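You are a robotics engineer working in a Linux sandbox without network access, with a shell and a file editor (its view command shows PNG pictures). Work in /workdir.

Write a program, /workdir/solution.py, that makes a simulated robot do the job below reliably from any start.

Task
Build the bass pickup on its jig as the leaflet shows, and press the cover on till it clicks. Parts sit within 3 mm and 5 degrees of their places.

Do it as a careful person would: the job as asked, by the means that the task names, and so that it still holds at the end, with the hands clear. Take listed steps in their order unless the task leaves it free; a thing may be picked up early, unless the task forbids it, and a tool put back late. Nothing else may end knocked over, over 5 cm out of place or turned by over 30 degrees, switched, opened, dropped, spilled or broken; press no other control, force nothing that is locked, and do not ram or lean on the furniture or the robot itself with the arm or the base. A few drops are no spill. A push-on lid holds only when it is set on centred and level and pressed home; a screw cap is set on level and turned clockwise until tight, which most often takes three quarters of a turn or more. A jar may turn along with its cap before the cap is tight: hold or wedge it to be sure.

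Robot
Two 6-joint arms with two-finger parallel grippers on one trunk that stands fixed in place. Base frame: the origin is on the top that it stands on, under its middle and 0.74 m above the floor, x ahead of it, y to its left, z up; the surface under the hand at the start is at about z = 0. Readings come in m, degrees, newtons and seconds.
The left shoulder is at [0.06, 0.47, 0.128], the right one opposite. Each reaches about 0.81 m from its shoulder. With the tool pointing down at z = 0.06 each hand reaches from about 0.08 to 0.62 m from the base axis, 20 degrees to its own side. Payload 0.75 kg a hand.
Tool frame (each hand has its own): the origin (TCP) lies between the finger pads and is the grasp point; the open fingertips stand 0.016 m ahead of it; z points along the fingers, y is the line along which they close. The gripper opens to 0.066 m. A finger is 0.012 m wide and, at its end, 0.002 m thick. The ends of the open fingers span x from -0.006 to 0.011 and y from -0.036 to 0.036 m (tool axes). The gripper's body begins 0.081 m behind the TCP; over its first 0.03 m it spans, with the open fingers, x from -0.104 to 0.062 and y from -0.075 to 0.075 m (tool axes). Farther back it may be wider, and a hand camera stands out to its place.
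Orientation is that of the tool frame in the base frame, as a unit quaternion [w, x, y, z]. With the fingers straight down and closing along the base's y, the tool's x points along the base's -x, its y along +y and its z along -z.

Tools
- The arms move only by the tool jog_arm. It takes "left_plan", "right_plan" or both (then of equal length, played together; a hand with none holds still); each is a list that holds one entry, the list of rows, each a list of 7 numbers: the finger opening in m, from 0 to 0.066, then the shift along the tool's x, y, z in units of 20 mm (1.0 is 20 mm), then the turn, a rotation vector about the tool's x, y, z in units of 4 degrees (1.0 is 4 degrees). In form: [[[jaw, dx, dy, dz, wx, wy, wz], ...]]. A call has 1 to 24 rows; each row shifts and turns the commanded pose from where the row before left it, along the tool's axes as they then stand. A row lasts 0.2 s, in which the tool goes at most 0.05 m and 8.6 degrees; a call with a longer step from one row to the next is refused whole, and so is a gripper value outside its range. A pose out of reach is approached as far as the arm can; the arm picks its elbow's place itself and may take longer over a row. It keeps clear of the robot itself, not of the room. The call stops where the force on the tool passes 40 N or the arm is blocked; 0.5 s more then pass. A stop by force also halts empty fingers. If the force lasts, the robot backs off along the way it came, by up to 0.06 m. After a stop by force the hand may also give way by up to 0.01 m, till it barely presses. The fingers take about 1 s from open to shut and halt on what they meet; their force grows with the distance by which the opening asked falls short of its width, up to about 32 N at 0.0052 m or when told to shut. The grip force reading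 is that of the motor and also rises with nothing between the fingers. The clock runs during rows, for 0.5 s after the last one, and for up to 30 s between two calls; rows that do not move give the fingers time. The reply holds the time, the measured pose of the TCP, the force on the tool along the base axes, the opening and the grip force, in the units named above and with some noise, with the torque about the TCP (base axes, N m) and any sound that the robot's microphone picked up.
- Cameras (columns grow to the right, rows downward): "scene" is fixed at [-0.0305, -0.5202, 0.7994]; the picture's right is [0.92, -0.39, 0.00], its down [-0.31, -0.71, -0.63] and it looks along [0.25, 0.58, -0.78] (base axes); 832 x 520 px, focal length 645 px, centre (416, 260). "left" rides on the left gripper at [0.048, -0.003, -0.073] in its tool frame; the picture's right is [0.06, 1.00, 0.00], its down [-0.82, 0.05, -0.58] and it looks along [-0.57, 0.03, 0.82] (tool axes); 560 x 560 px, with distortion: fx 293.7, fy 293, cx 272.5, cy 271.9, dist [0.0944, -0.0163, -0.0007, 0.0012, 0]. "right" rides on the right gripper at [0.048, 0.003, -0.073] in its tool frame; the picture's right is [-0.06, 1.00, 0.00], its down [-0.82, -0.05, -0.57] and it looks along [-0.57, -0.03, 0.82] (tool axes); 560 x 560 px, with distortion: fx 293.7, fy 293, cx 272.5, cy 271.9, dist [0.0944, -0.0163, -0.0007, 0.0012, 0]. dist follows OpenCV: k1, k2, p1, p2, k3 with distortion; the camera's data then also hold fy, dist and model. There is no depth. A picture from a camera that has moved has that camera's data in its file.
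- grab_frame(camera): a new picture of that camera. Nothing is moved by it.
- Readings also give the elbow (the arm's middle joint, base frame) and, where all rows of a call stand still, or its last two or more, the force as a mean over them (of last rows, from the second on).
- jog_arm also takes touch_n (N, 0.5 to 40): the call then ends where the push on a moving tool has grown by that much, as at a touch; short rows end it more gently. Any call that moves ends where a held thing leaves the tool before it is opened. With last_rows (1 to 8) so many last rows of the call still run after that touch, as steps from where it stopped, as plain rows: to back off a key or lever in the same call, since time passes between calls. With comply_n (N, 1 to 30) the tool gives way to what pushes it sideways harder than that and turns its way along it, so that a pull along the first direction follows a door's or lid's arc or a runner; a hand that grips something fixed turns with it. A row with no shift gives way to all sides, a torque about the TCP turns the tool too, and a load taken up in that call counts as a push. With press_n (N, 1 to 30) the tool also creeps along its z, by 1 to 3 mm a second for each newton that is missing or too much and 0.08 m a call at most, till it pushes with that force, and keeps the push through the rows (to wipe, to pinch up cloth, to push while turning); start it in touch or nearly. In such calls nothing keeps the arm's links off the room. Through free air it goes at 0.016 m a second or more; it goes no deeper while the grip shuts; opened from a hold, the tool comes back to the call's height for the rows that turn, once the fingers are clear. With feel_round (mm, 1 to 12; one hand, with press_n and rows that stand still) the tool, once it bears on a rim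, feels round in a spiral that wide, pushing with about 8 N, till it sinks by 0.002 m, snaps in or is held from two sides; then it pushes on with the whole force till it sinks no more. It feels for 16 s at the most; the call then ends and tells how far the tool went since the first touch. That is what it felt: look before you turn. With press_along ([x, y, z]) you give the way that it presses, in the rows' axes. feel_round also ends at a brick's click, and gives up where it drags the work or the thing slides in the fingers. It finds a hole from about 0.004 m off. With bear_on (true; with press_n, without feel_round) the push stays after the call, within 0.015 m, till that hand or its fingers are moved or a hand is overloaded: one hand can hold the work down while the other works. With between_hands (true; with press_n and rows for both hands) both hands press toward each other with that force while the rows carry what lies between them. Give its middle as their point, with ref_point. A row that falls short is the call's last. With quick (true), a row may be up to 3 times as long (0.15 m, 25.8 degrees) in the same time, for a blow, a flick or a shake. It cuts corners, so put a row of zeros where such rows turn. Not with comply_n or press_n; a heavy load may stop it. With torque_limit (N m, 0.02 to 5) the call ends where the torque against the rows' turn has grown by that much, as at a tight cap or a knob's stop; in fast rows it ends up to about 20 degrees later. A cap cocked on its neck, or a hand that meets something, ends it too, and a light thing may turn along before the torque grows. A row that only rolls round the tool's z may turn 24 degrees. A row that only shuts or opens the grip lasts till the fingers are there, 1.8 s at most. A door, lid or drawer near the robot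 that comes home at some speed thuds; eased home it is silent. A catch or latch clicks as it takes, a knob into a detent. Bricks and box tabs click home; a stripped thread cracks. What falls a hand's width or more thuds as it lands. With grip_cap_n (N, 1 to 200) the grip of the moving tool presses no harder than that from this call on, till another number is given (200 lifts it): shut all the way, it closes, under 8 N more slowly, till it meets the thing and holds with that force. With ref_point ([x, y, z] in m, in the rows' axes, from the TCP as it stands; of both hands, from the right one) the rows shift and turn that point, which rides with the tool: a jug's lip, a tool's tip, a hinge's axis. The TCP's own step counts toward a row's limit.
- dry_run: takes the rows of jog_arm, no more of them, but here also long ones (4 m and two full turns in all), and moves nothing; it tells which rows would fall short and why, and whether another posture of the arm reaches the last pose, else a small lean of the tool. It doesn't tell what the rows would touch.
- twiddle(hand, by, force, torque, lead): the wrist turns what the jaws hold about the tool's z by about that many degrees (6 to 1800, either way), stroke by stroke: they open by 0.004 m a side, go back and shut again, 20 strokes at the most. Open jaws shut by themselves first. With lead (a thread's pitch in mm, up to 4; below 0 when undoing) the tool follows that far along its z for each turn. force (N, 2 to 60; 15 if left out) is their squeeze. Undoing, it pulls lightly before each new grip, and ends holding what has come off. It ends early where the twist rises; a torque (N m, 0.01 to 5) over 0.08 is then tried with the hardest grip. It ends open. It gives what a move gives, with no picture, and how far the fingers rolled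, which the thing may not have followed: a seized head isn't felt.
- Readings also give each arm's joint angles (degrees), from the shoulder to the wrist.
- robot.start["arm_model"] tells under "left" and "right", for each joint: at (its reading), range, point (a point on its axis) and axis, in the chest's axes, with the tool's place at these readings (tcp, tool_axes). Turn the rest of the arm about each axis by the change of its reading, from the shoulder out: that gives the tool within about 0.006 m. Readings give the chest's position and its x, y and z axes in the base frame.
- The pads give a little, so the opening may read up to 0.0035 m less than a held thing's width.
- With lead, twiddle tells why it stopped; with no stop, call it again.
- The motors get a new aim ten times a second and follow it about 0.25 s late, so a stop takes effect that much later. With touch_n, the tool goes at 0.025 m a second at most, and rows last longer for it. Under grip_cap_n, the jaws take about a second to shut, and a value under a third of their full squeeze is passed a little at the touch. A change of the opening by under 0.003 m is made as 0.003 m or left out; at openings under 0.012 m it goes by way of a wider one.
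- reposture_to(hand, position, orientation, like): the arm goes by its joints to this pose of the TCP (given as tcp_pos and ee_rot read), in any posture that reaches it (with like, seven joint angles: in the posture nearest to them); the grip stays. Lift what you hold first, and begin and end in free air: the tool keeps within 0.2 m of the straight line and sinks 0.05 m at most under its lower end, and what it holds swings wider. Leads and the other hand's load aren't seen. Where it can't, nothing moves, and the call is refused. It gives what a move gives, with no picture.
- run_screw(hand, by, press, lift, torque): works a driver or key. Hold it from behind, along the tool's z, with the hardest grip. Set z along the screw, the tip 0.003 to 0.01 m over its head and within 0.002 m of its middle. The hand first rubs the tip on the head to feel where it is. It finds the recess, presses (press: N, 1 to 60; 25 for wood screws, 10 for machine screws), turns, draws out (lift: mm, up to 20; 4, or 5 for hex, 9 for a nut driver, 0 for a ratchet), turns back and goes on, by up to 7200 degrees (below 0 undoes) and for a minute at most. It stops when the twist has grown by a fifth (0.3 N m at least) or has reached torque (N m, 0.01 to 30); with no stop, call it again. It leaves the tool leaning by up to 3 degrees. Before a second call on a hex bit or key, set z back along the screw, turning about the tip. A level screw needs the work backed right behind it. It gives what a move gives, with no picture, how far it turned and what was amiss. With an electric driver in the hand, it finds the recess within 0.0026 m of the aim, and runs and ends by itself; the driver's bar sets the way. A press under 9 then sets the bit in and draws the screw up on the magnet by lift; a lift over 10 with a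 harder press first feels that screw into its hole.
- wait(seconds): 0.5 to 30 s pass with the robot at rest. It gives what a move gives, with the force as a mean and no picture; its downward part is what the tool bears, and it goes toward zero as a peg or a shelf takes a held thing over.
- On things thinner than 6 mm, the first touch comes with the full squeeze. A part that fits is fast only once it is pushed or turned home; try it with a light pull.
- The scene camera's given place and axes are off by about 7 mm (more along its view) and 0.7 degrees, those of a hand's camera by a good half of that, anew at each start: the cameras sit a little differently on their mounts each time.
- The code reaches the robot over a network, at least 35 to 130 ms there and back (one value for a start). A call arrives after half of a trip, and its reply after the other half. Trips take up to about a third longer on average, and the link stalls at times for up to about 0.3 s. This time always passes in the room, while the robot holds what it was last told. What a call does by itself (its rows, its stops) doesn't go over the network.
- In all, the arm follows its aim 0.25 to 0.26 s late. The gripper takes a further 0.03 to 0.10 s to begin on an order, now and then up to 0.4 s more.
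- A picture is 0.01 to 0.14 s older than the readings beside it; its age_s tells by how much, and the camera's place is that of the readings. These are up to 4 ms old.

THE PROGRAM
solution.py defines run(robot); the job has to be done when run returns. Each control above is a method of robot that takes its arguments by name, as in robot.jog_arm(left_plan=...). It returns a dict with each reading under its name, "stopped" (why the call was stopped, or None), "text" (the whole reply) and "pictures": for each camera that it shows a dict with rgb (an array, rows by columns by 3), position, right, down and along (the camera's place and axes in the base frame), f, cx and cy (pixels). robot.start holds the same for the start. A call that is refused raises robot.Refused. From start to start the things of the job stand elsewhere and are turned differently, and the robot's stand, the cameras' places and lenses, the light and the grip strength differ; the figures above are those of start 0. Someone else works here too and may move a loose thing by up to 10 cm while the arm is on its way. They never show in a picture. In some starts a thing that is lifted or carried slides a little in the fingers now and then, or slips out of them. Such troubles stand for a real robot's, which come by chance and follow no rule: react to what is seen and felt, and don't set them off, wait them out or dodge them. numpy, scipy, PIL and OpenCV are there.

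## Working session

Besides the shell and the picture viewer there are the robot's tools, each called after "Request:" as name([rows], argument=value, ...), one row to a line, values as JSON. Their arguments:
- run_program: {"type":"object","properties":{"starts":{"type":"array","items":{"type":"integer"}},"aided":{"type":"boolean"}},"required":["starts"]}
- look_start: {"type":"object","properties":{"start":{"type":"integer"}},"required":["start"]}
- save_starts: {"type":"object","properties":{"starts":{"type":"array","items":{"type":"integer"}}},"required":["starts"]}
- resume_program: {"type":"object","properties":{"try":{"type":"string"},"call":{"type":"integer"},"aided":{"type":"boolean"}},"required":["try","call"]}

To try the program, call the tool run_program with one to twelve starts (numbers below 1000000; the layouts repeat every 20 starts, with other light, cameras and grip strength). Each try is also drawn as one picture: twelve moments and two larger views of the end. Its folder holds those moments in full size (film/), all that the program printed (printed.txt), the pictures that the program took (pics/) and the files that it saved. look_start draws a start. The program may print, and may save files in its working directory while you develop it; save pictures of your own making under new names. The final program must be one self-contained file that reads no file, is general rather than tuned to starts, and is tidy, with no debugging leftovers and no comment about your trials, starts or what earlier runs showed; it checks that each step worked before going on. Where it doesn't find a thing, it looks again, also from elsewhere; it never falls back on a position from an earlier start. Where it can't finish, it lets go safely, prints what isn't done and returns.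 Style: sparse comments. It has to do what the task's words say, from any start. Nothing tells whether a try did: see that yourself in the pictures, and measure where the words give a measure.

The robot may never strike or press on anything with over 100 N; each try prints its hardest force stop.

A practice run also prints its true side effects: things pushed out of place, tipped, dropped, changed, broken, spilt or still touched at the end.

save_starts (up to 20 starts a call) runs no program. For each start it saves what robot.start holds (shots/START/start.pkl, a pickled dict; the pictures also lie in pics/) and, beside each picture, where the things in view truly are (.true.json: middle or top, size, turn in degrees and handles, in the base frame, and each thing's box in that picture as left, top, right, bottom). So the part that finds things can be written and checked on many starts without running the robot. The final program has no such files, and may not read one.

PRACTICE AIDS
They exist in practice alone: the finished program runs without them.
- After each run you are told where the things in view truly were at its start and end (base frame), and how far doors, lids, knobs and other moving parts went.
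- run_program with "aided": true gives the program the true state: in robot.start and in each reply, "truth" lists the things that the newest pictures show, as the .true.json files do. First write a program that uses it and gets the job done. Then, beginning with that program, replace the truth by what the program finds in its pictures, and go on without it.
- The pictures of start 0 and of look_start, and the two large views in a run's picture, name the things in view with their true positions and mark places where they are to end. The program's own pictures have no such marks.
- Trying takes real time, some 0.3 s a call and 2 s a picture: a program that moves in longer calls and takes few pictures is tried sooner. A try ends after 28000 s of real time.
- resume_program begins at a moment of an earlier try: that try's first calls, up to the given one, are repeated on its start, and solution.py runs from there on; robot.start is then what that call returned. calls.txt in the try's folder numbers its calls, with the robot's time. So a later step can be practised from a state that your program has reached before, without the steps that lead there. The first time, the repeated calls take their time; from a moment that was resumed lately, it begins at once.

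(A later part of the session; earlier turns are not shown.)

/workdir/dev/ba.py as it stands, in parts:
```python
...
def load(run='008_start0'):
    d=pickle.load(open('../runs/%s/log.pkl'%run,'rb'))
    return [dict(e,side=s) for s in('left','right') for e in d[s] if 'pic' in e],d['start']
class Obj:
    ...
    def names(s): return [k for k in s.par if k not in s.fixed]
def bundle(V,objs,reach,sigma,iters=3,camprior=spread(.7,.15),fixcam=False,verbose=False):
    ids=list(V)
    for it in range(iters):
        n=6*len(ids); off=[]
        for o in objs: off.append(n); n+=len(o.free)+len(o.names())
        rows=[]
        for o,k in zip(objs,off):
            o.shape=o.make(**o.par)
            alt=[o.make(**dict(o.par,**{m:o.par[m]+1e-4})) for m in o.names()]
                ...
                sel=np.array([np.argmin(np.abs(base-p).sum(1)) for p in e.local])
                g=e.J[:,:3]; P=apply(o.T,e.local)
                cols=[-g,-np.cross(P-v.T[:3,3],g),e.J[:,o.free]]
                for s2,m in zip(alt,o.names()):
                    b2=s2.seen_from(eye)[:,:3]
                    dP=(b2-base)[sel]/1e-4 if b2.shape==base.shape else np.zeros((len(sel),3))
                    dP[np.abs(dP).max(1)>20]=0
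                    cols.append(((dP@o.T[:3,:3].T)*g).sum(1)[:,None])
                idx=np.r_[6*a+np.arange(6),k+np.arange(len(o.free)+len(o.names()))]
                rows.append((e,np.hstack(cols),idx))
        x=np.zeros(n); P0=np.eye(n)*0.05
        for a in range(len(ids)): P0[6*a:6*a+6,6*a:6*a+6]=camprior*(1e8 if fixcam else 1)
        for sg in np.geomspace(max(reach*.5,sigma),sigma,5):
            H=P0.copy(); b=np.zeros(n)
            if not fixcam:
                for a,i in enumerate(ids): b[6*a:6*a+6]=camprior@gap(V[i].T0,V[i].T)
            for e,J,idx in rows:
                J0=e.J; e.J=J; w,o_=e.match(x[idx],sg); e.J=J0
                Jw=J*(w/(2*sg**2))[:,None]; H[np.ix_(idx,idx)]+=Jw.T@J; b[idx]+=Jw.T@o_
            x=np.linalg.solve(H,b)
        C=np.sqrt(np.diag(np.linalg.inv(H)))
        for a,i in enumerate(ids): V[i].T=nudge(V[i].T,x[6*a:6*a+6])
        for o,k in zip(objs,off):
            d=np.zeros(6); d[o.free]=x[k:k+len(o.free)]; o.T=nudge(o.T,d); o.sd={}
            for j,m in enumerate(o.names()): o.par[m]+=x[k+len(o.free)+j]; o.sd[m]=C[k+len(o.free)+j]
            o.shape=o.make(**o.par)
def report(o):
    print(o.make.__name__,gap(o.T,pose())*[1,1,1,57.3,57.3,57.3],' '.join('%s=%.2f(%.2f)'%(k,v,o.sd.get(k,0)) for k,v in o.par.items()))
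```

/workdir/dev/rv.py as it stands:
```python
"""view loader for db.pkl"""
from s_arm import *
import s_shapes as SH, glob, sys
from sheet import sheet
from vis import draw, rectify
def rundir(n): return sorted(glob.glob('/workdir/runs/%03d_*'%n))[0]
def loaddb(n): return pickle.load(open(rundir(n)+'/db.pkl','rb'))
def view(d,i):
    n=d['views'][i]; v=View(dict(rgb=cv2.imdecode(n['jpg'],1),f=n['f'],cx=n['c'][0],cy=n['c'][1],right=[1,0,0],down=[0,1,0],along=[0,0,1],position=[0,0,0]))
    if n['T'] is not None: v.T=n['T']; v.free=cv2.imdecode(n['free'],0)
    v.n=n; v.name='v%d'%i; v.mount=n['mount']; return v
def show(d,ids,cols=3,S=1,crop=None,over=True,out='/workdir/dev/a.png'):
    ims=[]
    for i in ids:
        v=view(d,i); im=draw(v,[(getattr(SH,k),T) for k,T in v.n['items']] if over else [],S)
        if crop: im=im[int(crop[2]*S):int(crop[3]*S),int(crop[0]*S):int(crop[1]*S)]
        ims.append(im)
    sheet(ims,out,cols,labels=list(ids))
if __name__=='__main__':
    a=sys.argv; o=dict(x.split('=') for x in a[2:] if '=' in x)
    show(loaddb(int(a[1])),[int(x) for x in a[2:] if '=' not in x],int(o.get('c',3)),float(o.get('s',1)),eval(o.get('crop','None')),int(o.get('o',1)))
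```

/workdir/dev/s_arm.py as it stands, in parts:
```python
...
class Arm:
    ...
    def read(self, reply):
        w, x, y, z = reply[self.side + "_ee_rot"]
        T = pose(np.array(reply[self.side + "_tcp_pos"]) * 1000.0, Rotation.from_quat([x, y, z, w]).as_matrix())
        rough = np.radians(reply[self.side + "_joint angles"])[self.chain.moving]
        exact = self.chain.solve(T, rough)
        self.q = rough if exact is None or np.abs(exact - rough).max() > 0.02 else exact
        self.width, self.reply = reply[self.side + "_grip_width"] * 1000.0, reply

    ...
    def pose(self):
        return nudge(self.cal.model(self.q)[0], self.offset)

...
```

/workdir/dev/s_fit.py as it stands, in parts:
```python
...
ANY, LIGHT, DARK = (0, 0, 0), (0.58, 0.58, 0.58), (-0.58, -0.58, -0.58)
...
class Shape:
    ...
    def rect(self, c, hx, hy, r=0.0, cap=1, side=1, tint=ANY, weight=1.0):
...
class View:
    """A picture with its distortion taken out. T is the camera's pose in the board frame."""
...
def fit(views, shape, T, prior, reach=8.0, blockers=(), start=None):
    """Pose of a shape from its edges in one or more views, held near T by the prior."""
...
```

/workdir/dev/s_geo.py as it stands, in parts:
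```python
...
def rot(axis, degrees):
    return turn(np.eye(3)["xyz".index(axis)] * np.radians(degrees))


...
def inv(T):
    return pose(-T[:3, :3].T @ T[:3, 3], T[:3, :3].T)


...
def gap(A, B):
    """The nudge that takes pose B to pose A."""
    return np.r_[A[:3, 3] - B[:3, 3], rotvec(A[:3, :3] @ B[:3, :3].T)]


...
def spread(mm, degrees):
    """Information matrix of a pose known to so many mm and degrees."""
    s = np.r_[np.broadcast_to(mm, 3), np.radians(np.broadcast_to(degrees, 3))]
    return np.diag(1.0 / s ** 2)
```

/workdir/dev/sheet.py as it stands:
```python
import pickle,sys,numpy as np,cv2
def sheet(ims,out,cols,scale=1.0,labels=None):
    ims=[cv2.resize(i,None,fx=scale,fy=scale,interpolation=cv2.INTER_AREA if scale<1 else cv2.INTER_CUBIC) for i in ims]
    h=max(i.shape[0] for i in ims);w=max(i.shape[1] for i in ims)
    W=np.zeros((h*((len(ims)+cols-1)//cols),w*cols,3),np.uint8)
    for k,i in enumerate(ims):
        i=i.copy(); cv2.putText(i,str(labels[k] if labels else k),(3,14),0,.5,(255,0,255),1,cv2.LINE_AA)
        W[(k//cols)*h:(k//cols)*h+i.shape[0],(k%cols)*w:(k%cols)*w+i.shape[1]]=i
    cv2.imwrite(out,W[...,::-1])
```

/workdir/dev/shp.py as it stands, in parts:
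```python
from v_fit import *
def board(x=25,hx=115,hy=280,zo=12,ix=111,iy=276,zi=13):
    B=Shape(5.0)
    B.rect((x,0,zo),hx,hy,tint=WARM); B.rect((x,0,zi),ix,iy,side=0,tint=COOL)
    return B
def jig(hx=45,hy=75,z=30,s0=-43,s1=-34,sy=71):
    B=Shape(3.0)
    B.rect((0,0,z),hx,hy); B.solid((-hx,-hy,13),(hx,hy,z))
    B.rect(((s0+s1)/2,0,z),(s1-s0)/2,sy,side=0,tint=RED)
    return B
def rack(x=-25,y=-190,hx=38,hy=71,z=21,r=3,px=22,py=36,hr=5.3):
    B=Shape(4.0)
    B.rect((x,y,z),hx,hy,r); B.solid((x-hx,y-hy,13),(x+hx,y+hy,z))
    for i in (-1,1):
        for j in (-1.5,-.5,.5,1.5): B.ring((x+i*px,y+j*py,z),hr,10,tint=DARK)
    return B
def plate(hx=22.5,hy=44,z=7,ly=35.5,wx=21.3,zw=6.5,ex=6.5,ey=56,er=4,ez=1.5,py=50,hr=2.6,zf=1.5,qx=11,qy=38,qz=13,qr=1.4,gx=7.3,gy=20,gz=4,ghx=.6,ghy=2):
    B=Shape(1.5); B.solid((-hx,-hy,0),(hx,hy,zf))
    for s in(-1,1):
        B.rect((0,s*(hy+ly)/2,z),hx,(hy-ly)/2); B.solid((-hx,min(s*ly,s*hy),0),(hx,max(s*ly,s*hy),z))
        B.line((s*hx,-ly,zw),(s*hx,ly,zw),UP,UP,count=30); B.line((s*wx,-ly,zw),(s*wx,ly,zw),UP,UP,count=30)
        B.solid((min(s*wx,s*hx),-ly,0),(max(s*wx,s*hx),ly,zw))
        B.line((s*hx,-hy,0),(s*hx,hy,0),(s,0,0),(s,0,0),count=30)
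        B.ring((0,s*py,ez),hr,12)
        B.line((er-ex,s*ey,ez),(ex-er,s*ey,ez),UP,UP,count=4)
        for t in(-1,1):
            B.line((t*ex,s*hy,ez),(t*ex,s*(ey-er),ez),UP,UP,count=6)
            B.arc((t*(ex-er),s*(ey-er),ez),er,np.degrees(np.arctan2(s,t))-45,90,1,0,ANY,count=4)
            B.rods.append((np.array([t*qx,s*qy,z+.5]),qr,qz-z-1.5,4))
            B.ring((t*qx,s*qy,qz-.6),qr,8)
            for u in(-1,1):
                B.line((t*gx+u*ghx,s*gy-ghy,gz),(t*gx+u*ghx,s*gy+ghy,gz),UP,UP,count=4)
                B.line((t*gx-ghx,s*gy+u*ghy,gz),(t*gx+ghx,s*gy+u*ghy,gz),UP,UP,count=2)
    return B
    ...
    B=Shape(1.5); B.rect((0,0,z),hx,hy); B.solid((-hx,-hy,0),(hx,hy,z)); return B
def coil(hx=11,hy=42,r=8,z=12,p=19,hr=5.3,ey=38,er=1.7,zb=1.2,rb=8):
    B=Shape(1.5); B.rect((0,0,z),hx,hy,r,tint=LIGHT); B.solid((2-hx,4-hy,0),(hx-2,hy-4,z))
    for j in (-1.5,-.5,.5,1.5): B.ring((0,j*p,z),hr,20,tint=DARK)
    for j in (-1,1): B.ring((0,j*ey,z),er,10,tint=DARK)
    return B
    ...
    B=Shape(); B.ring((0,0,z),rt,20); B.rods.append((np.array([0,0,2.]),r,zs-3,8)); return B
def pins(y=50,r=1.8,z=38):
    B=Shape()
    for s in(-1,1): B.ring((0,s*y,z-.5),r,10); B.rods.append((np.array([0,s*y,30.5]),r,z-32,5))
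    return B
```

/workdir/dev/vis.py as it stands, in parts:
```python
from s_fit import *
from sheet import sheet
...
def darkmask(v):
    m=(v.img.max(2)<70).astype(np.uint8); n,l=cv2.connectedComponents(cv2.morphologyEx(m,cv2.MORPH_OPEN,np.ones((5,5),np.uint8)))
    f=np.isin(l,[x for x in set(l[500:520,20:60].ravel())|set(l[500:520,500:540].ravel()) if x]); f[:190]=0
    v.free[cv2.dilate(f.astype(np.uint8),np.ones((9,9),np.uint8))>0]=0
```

View /workdir/dev/a.png

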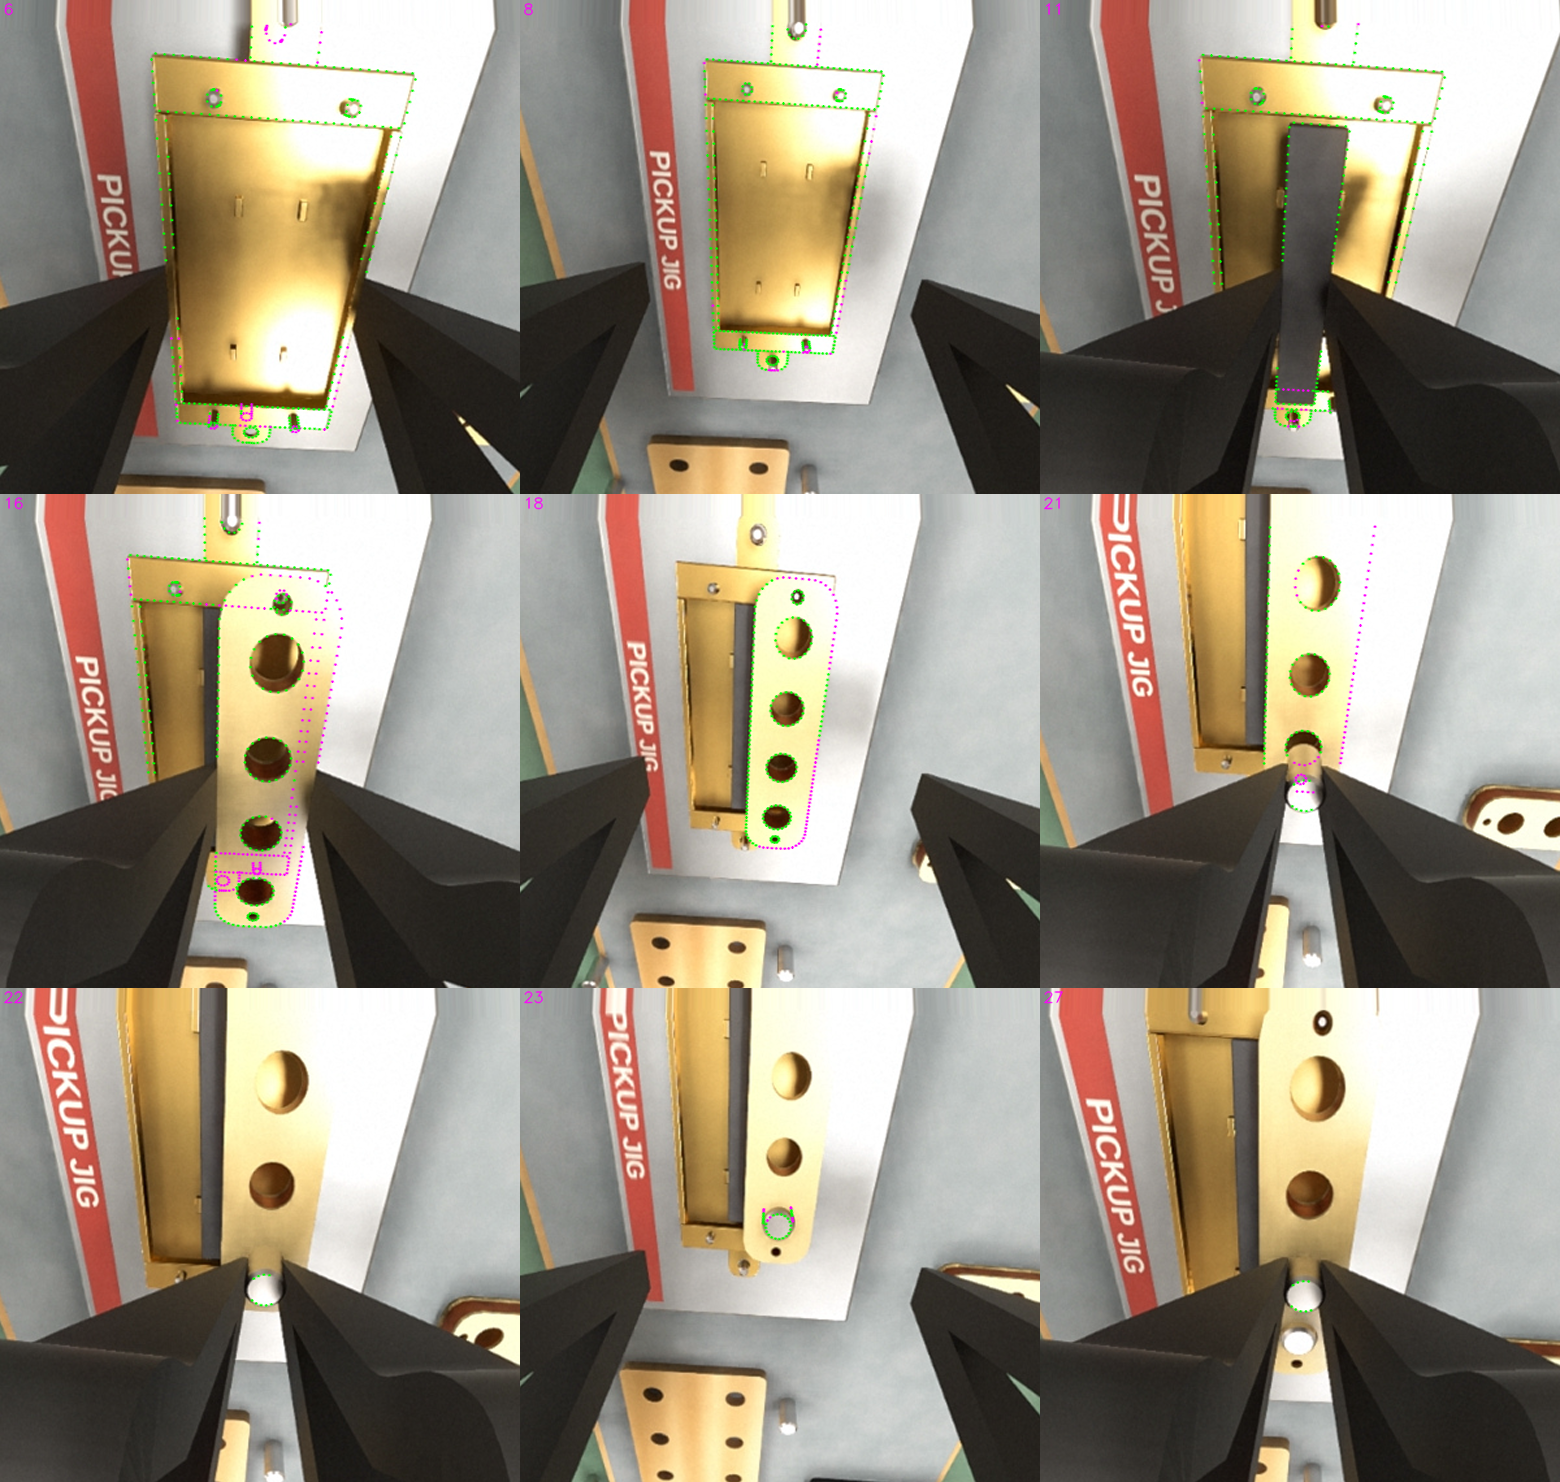

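```bash
cd /workdir/dev
sed -i 's/from s_fit/from s_fit/' vis.py; sed -i 's/from v_fit/from s_fit/' shp.py
python - <<'E'
s=open('shp.py').read()
s=s.replace("def jig(hx=45,hy=75,z=30,s0=-43,s1=-34,sy=71):","def jig(hx=45,hy=75,z=30.5,s0=-42.5,s1=-33.2,sy=71.4,zs=30.6):").replace("B.rect(((s0+s1)/2,0,z)","B.rect(((s0+s1)/2,0,zs)")
s=s.replace("def rack(x=-25,y=-190,hx=38,hy=71,z=21,r=3,px=22,py=36,hr=5.3):","def rack(x=-25,y=-189.7,hx=38.2,hy=71.3,z=20.5,r=5.4,px=22.1,py=36,hr=5.2,zh=20.6):").replace("y+j*py,z),hr","y+j*py,zh),hr")
s=s.replace("def board(x=25,hx=115,hy=280,zo=12,ix=111,iy=276,zi=13)","def board(x=25.1,hx=115,hy=280,zo=13,ix=110.6,iy=275.8,zi=13)")
s=s.replace("def plate(hx=22.5,hy=44,z=7,ly=35.5,wx=21.3,zw=6.5,ex=6.5,ey=56,er=4,ez=1.5,py=50,hr=2.6,zf=1.5,qx=11,qy=38,qz=13,qr=1.4,gx=7.3,gy=20,gz=4,ghx=.6,ghy=2)","def plate(hx=22.55,hy=43.5,z=6.3,ly=35.5,wx=20.7,zw=6.4,ex=6,ey=56.2,er=4.4,ez=1.5,py=51.3,hr=2.3,zf=1.5,qx=11.55,qy=38.1,qz=12.5,qr=1.2,gx=6.85,gy=19.3,gz=3,ghx=.5,ghy=2)")
s=s.replace("def coil(hx=11,hy=42,r=8,z=12,p=19,hr=5.3,ey=38,er=1.7","def coil(hx=10.95,hy=42,r=7.6,z=12.2,p=19,hr=5.,ey=38,er=1.5").replace("hx,hy,r,tint=LIGHT)","hx,hy,r)")
s=s.replace("def pins(y=50,","def pins(y=51.3,")
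open('shp.py','w').write(s)
E
cat > g9.py <<'E'
from ba import *
from shp import *
import inspect, rv
E,start=load(); P=pickle.load(open('ba.pkl','rb'))[0]; V={}
for i in P: v=View(E[i]['pic']); darkmask(v); v.T=v.T0=P[i]; V[i]=v
d=rv.loaddb(11)
for i in (0,1,2,3,4,8,9,13,14,18,19,23,24,28): v=rv.view(d,i); v.T0=v.T; V[100+i]=v
def O(f,T,free=(),fixed=(),views=None): return Obj(f,{k:float(p.default) for k,p in inspect.signature(f).parameters.items()},T,free,fixed,views)
objs=[O(board,pose(),(),('hx','hy','zi')),O(jig,pose(),(),('hx','hy')),O(rack,pose()),
O(plate,pose((-45,206,21)),(0,1,5),views=list(range(7,20))+[104]),O(magnet,pose((31,206,21)),(0,1,5),views=list(range(7,21))+[109]),O(coil,pose((127.6,67.5,13),rot('z',166.5)),(0,1,5),views=list(range(21,26))+[114]),O(pins,pose(),views=list(range(26,33))+list(range(45,52))+[100,101,102])]
bundle(V,objs,3,.6,5,camprior=spread(1,.2))
for o in objs: report(o)
for name,ids,T in(('plate',[108],pose((0,0,31))),('plate',[113],pose((0,0,31))),('magnet',[113],pose((0,0,33))),('coil',[118],pose((11.5,0,37.5))),('coil',[123],pose((11.5,0,37.5))),('plate',[104],pose((-45,206,21)))):
    o=[o for o in objs if o.make.__name__==name][0]
    f=fit([V[i] for i in ids],o.shape,T,spread(2,.2),6); print(name,ids,f.T[:3,3],f.score)
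print({i:gap(V[i].T,V[i].T0)[:3] for i in V if i>=100})
E
python g9.py
```

```text
board [0. 0. 0. 0. 0. 0.] x=25.19(0.03) hx=115.00(0.00) hy=280.00(0.00) zo=12.82(0.04) ix=110.49(0.02) iy=275.82(0.04) zi=13.00(0.00)
jig [0. 0. 0. 0. 0. 0.] hx=45.00(0.00) hy=75.00(0.00) z=30.17(0.04) s0=-42.29(0.02) s1=-33.08(0.02) sy=70.61(0.07) zs=31.36(0.05)
rack [0. 0. 0. 0. 0. 0.] x=-24.97(0.03) y=-189.77(0.05) hx=38.27(0.02) hy=71.44(0.05) z=20.26(0.05) r=5.54(0.22) px=22.14(0.03) py=36.11(0.03) hr=5.13(0.02) zh=20.21(0.05)
plate [-45.16 206.1   21.     0.     0.    -0.01] hx=22.58(0.02) hy=43.53(0.04) z=5.88(0.09) ly=35.45(0.03) wx=20.67(0.02) zw=6.30(0.08) ex=6.02(0.03) ey=56.25(0.07) er=4.42(0.16) ez=1.22(0.10) py=51.31(0.06) hr=2.28(0.03) zf=1.50(4.47) qx=11.57(0.02) qy=38.17(0.04) qz=12.20(0.10) qr=1.19(0.01) gx=6.84(0.02) gy=19.36(0.03) gz=2.40(0.09) ghx=0.00(0.02) ghy=1.93(0.03)
magnet [ 30.78 206.1   21.     0.     0.    -0.12] hx=5.51(0.01) hy=34.20(0.04) z=4.04(0.08)
coil [127.6   67.84  13.     0.     0.   166.52] hx=10.81(0.02) hy=41.67(0.08) r=7.54(0.12) z=12.61(0.12) p=18.83(0.03) hr=4.94(0.02) ey=37.69(0.07) er=1.50(0.03) zb=1.20(4.47) rb=8.00(4.47)
pins [0. 0. 0. 0. 0. 0.] y=51.38(0.04) r=1.83(0.02) z=38.26(0.10)
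plate [108] [-0.08  0.62 32.24] 0.7660048176034447
plate [113] [-0.15  0.89 32.27] 0.7064226441922414
magnet [113] [-0.69  0.56 35.59] 0.8610157243990026
coil [118] [11.93  1.21 39.48] 0.846084628965561
coil [123] [11.65  1.18 39.61] 0.8148468469176964
plate [104] [-45.16 206.15  21.15] 0.8178598166713229
{100: array([ 0.01,  0.24, -0.27]), 101: array([-0.02,  0.06, -0.17]), 102: array([-0.1 ,  0.38, -0.62]), 103: array([ 0.27,  0.29, -0.14]), 104: array([-0.06, -0.52, -0.75]), 108: array([-0.07,  0.14, -0.23]), 109: array([-0.18, -0.03, -0.05]), 113: array([-0.07,  0.05, -0.18]), 114: array([ 0.01,  0.25, -0.63]), 118: array([-0.01,  0.  , -0.11]), 119: array([-0.  ,  0.2 ,  0.07]), 123: array([-0.03, -0.02, -0.07]), 124: array([ 0.33, -0.83, -0.68]), 128: array([-0.04, -0.1 , -0.04])}
```

```bash
cd /workdir/dev; python - <<'E'
s=open('ba.py').read()
s=s.replace("        rows=[]\n","        rows=[]; n+=5\n")
s=s.replace("                idx=np.r_[6*a+np.arange(6),k+np.arange(len(o.free)+len(o.names()))]\n","""                idx=np.r_[6*a+np.arange(6),k+np.arange(len(o.free)+len(o.names())),n-5+np.arange(5)]
                u=(e.uv-v.c)/v.f; cols.append(np.c_[(e.n*u).sum(1),e.n,(e.n*u).sum(1)*(u**2).sum(1),e.n[:,1]*u[:,1]]*lens)
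""").replace("verbose=False","lens=0")
s=s.replace("        C=np.sqrt(np.diag(np.linalg.inv(H)))\n","""        C=np.sqrt(np.diag(np.linalg.inv(H)))
        if lens:
            for i in ids: V[i].f+=x[-5]; V[i].c=V[i].c+x[-4:-2]
            print('lens',V[ids[0]].f,V[ids[0]].c,'k1*f, fy',x[-2:],C[-5:])
""")
open('ba.py','w').write(s)
s=open('g9.py').read()
s=s.replace("for i in P:","for i in [i for i in P if i<33]:").replace("camprior=spread(1,.2))","camprior=spread(1.5,.3),lens=1)")
open('g10.py','w').write(s)
E
python g10.py
```

```text
lens 293.6842859292716 [272.31 271.77] k1*f, fy [0.49 1.16] [0.26 0.16 0.41 0.12 0.27]
lens 293.68431059874183 [272.32 271.74] k1*f, fy [0.49 1.19] [0.26 0.16 0.41 0.12 0.27]
lens 293.7183301562662 [272.32 271.69] k1*f, fy [0.48 1.25] [0.26 0.16 0.41 0.12 0.27]
lens 293.7320915382085 [272.3  271.68] k1*f, fy [0.46 1.25] [0.26 0.16 0.41 0.12 0.27]
lens 293.7407933197292 [272.29 271.68] k1*f, fy [0.47 1.25] [0.26 0.16 0.41 0.12 0.27]
board [0. 0. 0. 0. 0. 0.] x=25.16(0.03) hx=115.00(0.00) hy=280.00(0.00) zo=12.71(0.04) ix=110.43(0.02) iy=275.93(0.06) zi=13.00(0.00)
jig [0. 0. 0. 0. 0. 0.] hx=45.00(0.00) hy=75.00(0.00) z=30.00(0.05) s0=-42.29(0.02) s1=-33.04(0.02) sy=70.55(0.07) zs=31.24(0.06)
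rack [0. 0. 0. 0. 0. 0.] x=-24.93(0.03) y=-190.06(0.11) hx=38.36(0.03) hy=71.74(0.07) z=20.09(0.06) r=6.06(0.28) px=22.20(0.04) py=36.21(0.05) hr=4.96(0.03) zh=20.01(0.06)
plate [-45.17 206.12  21.     0.     0.     0.  ] hx=22.60(0.02) hy=43.58(0.04) z=5.72(0.10) ly=35.47(0.04) wx=20.68(0.02) zw=6.16(0.09) ex=6.02(0.03) ey=56.29(0.07) er=4.43(0.16) ez=1.11(0.10) py=51.34(0.06) hr=2.27(0.03) zf=1.50(4.47) qx=11.56(0.02) qy=38.13(0.04) qz=12.07(0.11) qr=1.15(0.01) gx=6.86(0.02) gy=19.40(0.03) gz=2.24(0.09) ghx=0.01(0.02) ghy=1.90(0.03)
magnet [ 30.81 206.17  21.     0.     0.    -0.11] hx=5.51(0.01) hy=34.25(0.04) z=3.87(0.08)
coil [127.54  67.22  13.     0.     0.   166.52] hx=10.76(0.03) hy=41.46(0.08) r=7.53(0.12) z=12.48(0.14) p=18.75(0.04) hr=4.92(0.02) ey=37.51(0.08) er=1.50(0.03) zb=1.20(4.47) rb=8.00(4.47)
pins [0. 0. 0. 0. 0. 0.] y=51.47(0.06) r=1.81(0.03) z=37.98(0.12)
plate [108] [-0.07  0.64 32.19] 0.7819317254076485
plate [113] [-0.14  0.72 32.06] 0.7287281170876456
magnet [113] [-0.79  2.35 37.91] 0.9111720561823942
coil [118] [11.91  1.58 40.06] 0.8456902365709025
coil [123] [11.63  1.44 40.11] 0.8175120419976667
plate [104] [-45.18 206.4   21.33] 0.8251303293962841
{100: array([ 0.18,  1.39, -0.67]), 101: array([-0.  ,  0.84, -0.5 ]), 102: array([-0.78, -0.13, -0.39]), 103: array([ 0.08,  0.97, -0.06]), 104: array([-0.11,  0.2 , -0.82]), 108: array([-0.02,  0.63, -0.55]), 109: array([-0.17,  0.65, -0.29]), 113: array([-0.04,  0.51, -0.49]), 114: array([ 0.03,  0.08, -1.3 ]), 118: array([ 0.01,  0.57, -0.44]), 119: array([-0.  ,  0.61, -0.34]), 123: array([-0.02,  0.58, -0.4 ]), 124: array([ 0.21, -0.58, -1.03]), 128: array([-0.04,  0.47, -0.36])}
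```

```bash
cd /workdir/dev; python - <<'E'
from rv import *
import ba
d=loaddb(11); E,_=ba.load()
c=lambda im,x,y:im[y:y+70,x:x+70]
v=view(d,8).rgb; w=view(d,18).rgb
sheet([c(v,150,260),c(v,320,270),c(v,100,30),c(v,380,60),c(E[26]['pic']['rgb'],150,290),c(E[45]['pic']['rgb'],340,270),c(E[31]['pic']['rgb'],300,250),c(E[45]['pic']['rgb'],180,290)],'a.png',4,5)
E
sed -i "s/O(jig,pose(),(),('hx','hy'))/O(jig,pose(),(),())/" g9.py; python g9.py | cut -c1-330
```

```text
board [0. 0. 0. 0. 0. 0.] x=25.35(0.03) hx=115.00(0.00) hy=280.00(0.00) zo=12.59(0.04) ix=110.35(0.02) iy=275.50(0.04) zi=13.00(0.00)
jig [0. 0. 0. 0. 0. 0.] hx=44.48(0.02) hy=74.58(0.03) z=30.76(0.04) s0=-41.99(0.02) s1=-32.84(0.02) sy=70.25(0.07) zs=31.76(0.05)
rack [0. 0. 0. 0. 0. 0.] x=-24.79(0.03) y=-189.25(0.06) hx=38.12(0.02) hy=71.30(0.05) z=20.56(0.05) r=5.53(0.22) px=22.06(0.03) py=36.03(0.03) hr=5.12(0.02) zh=20.49(0.05)
plate [-44.9  205.45  21.     0.     0.     0.03] hx=22.48(0.02) hy=43.35(0.04) z=6.63(0.09) ly=35.35(0.03) wx=20.59(0.02) zw=6.95(0.08) ex=6.00(0.03) ey=56.09(0.07) er=4.41(0.16) ez=1.91(0.10) py=51.15(0.06) hr=2.28(0.02) zf=1.50(4.47) qx=11.53(0.02) qy=38.07(0.04) qz=12.90(0.10) qr=1.21(0.01) gx=6.82(0.02) gy=19.18(0.03) gz=2.
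magnet [ 30.65 205.46  21.     0.     0.    -0.09] hx=5.47(0.01) hy=34.05(0.04) z=4.73(0.08)
coil [127.49  67.73  13.     0.     0.   166.52] hx=10.91(0.02) hy=42.04(0.08) r=7.61(0.12) z=12.80(0.12) p=19.00(0.04) hr=4.98(0.02) ey=38.02(0.07) er=1.52(0.03) zb=1.20(4.47) rb=8.00(4.47)
pins [0. 0. 0. 0. 0. 0.] y=51.10(0.05) r=1.83(0.02) z=38.61(0.10)
plate [108] [-0.09  0.37 31.44] 0.7452928018505113
plate [113] [-0.15  0.44 31.3 ] 0.7152158255766456
magnet [113] [-0.8   1.93 37.25] 0.9108581055925433
coil [118] [11.85  0.42 37.72] 0.846309591079989
coil [123] [11.56  0.85 37.81] 0.8147879033554993
plate [104] [-44.89 205.47  21.08] 0.8210193878067434
{100: array([-0.25,  0.2 , -1.05]), 101: array([-0.27, -0.83, -0.67]), 102: array([ 0.61, -0.11, -0.61]), 103: array([ 0.08, -0.72, -0.55]), 104: array([ 0.34, -1.5 , -0.47]), 108: array([-0.11, -0.27, -0.86]), 109: array([-0.53, -1.01, -0.09]), 113: array([-0.09, -0.38, -0.82]), 114: array([-0.46,  0.3 ,  0.78]), 118: array([-0
```

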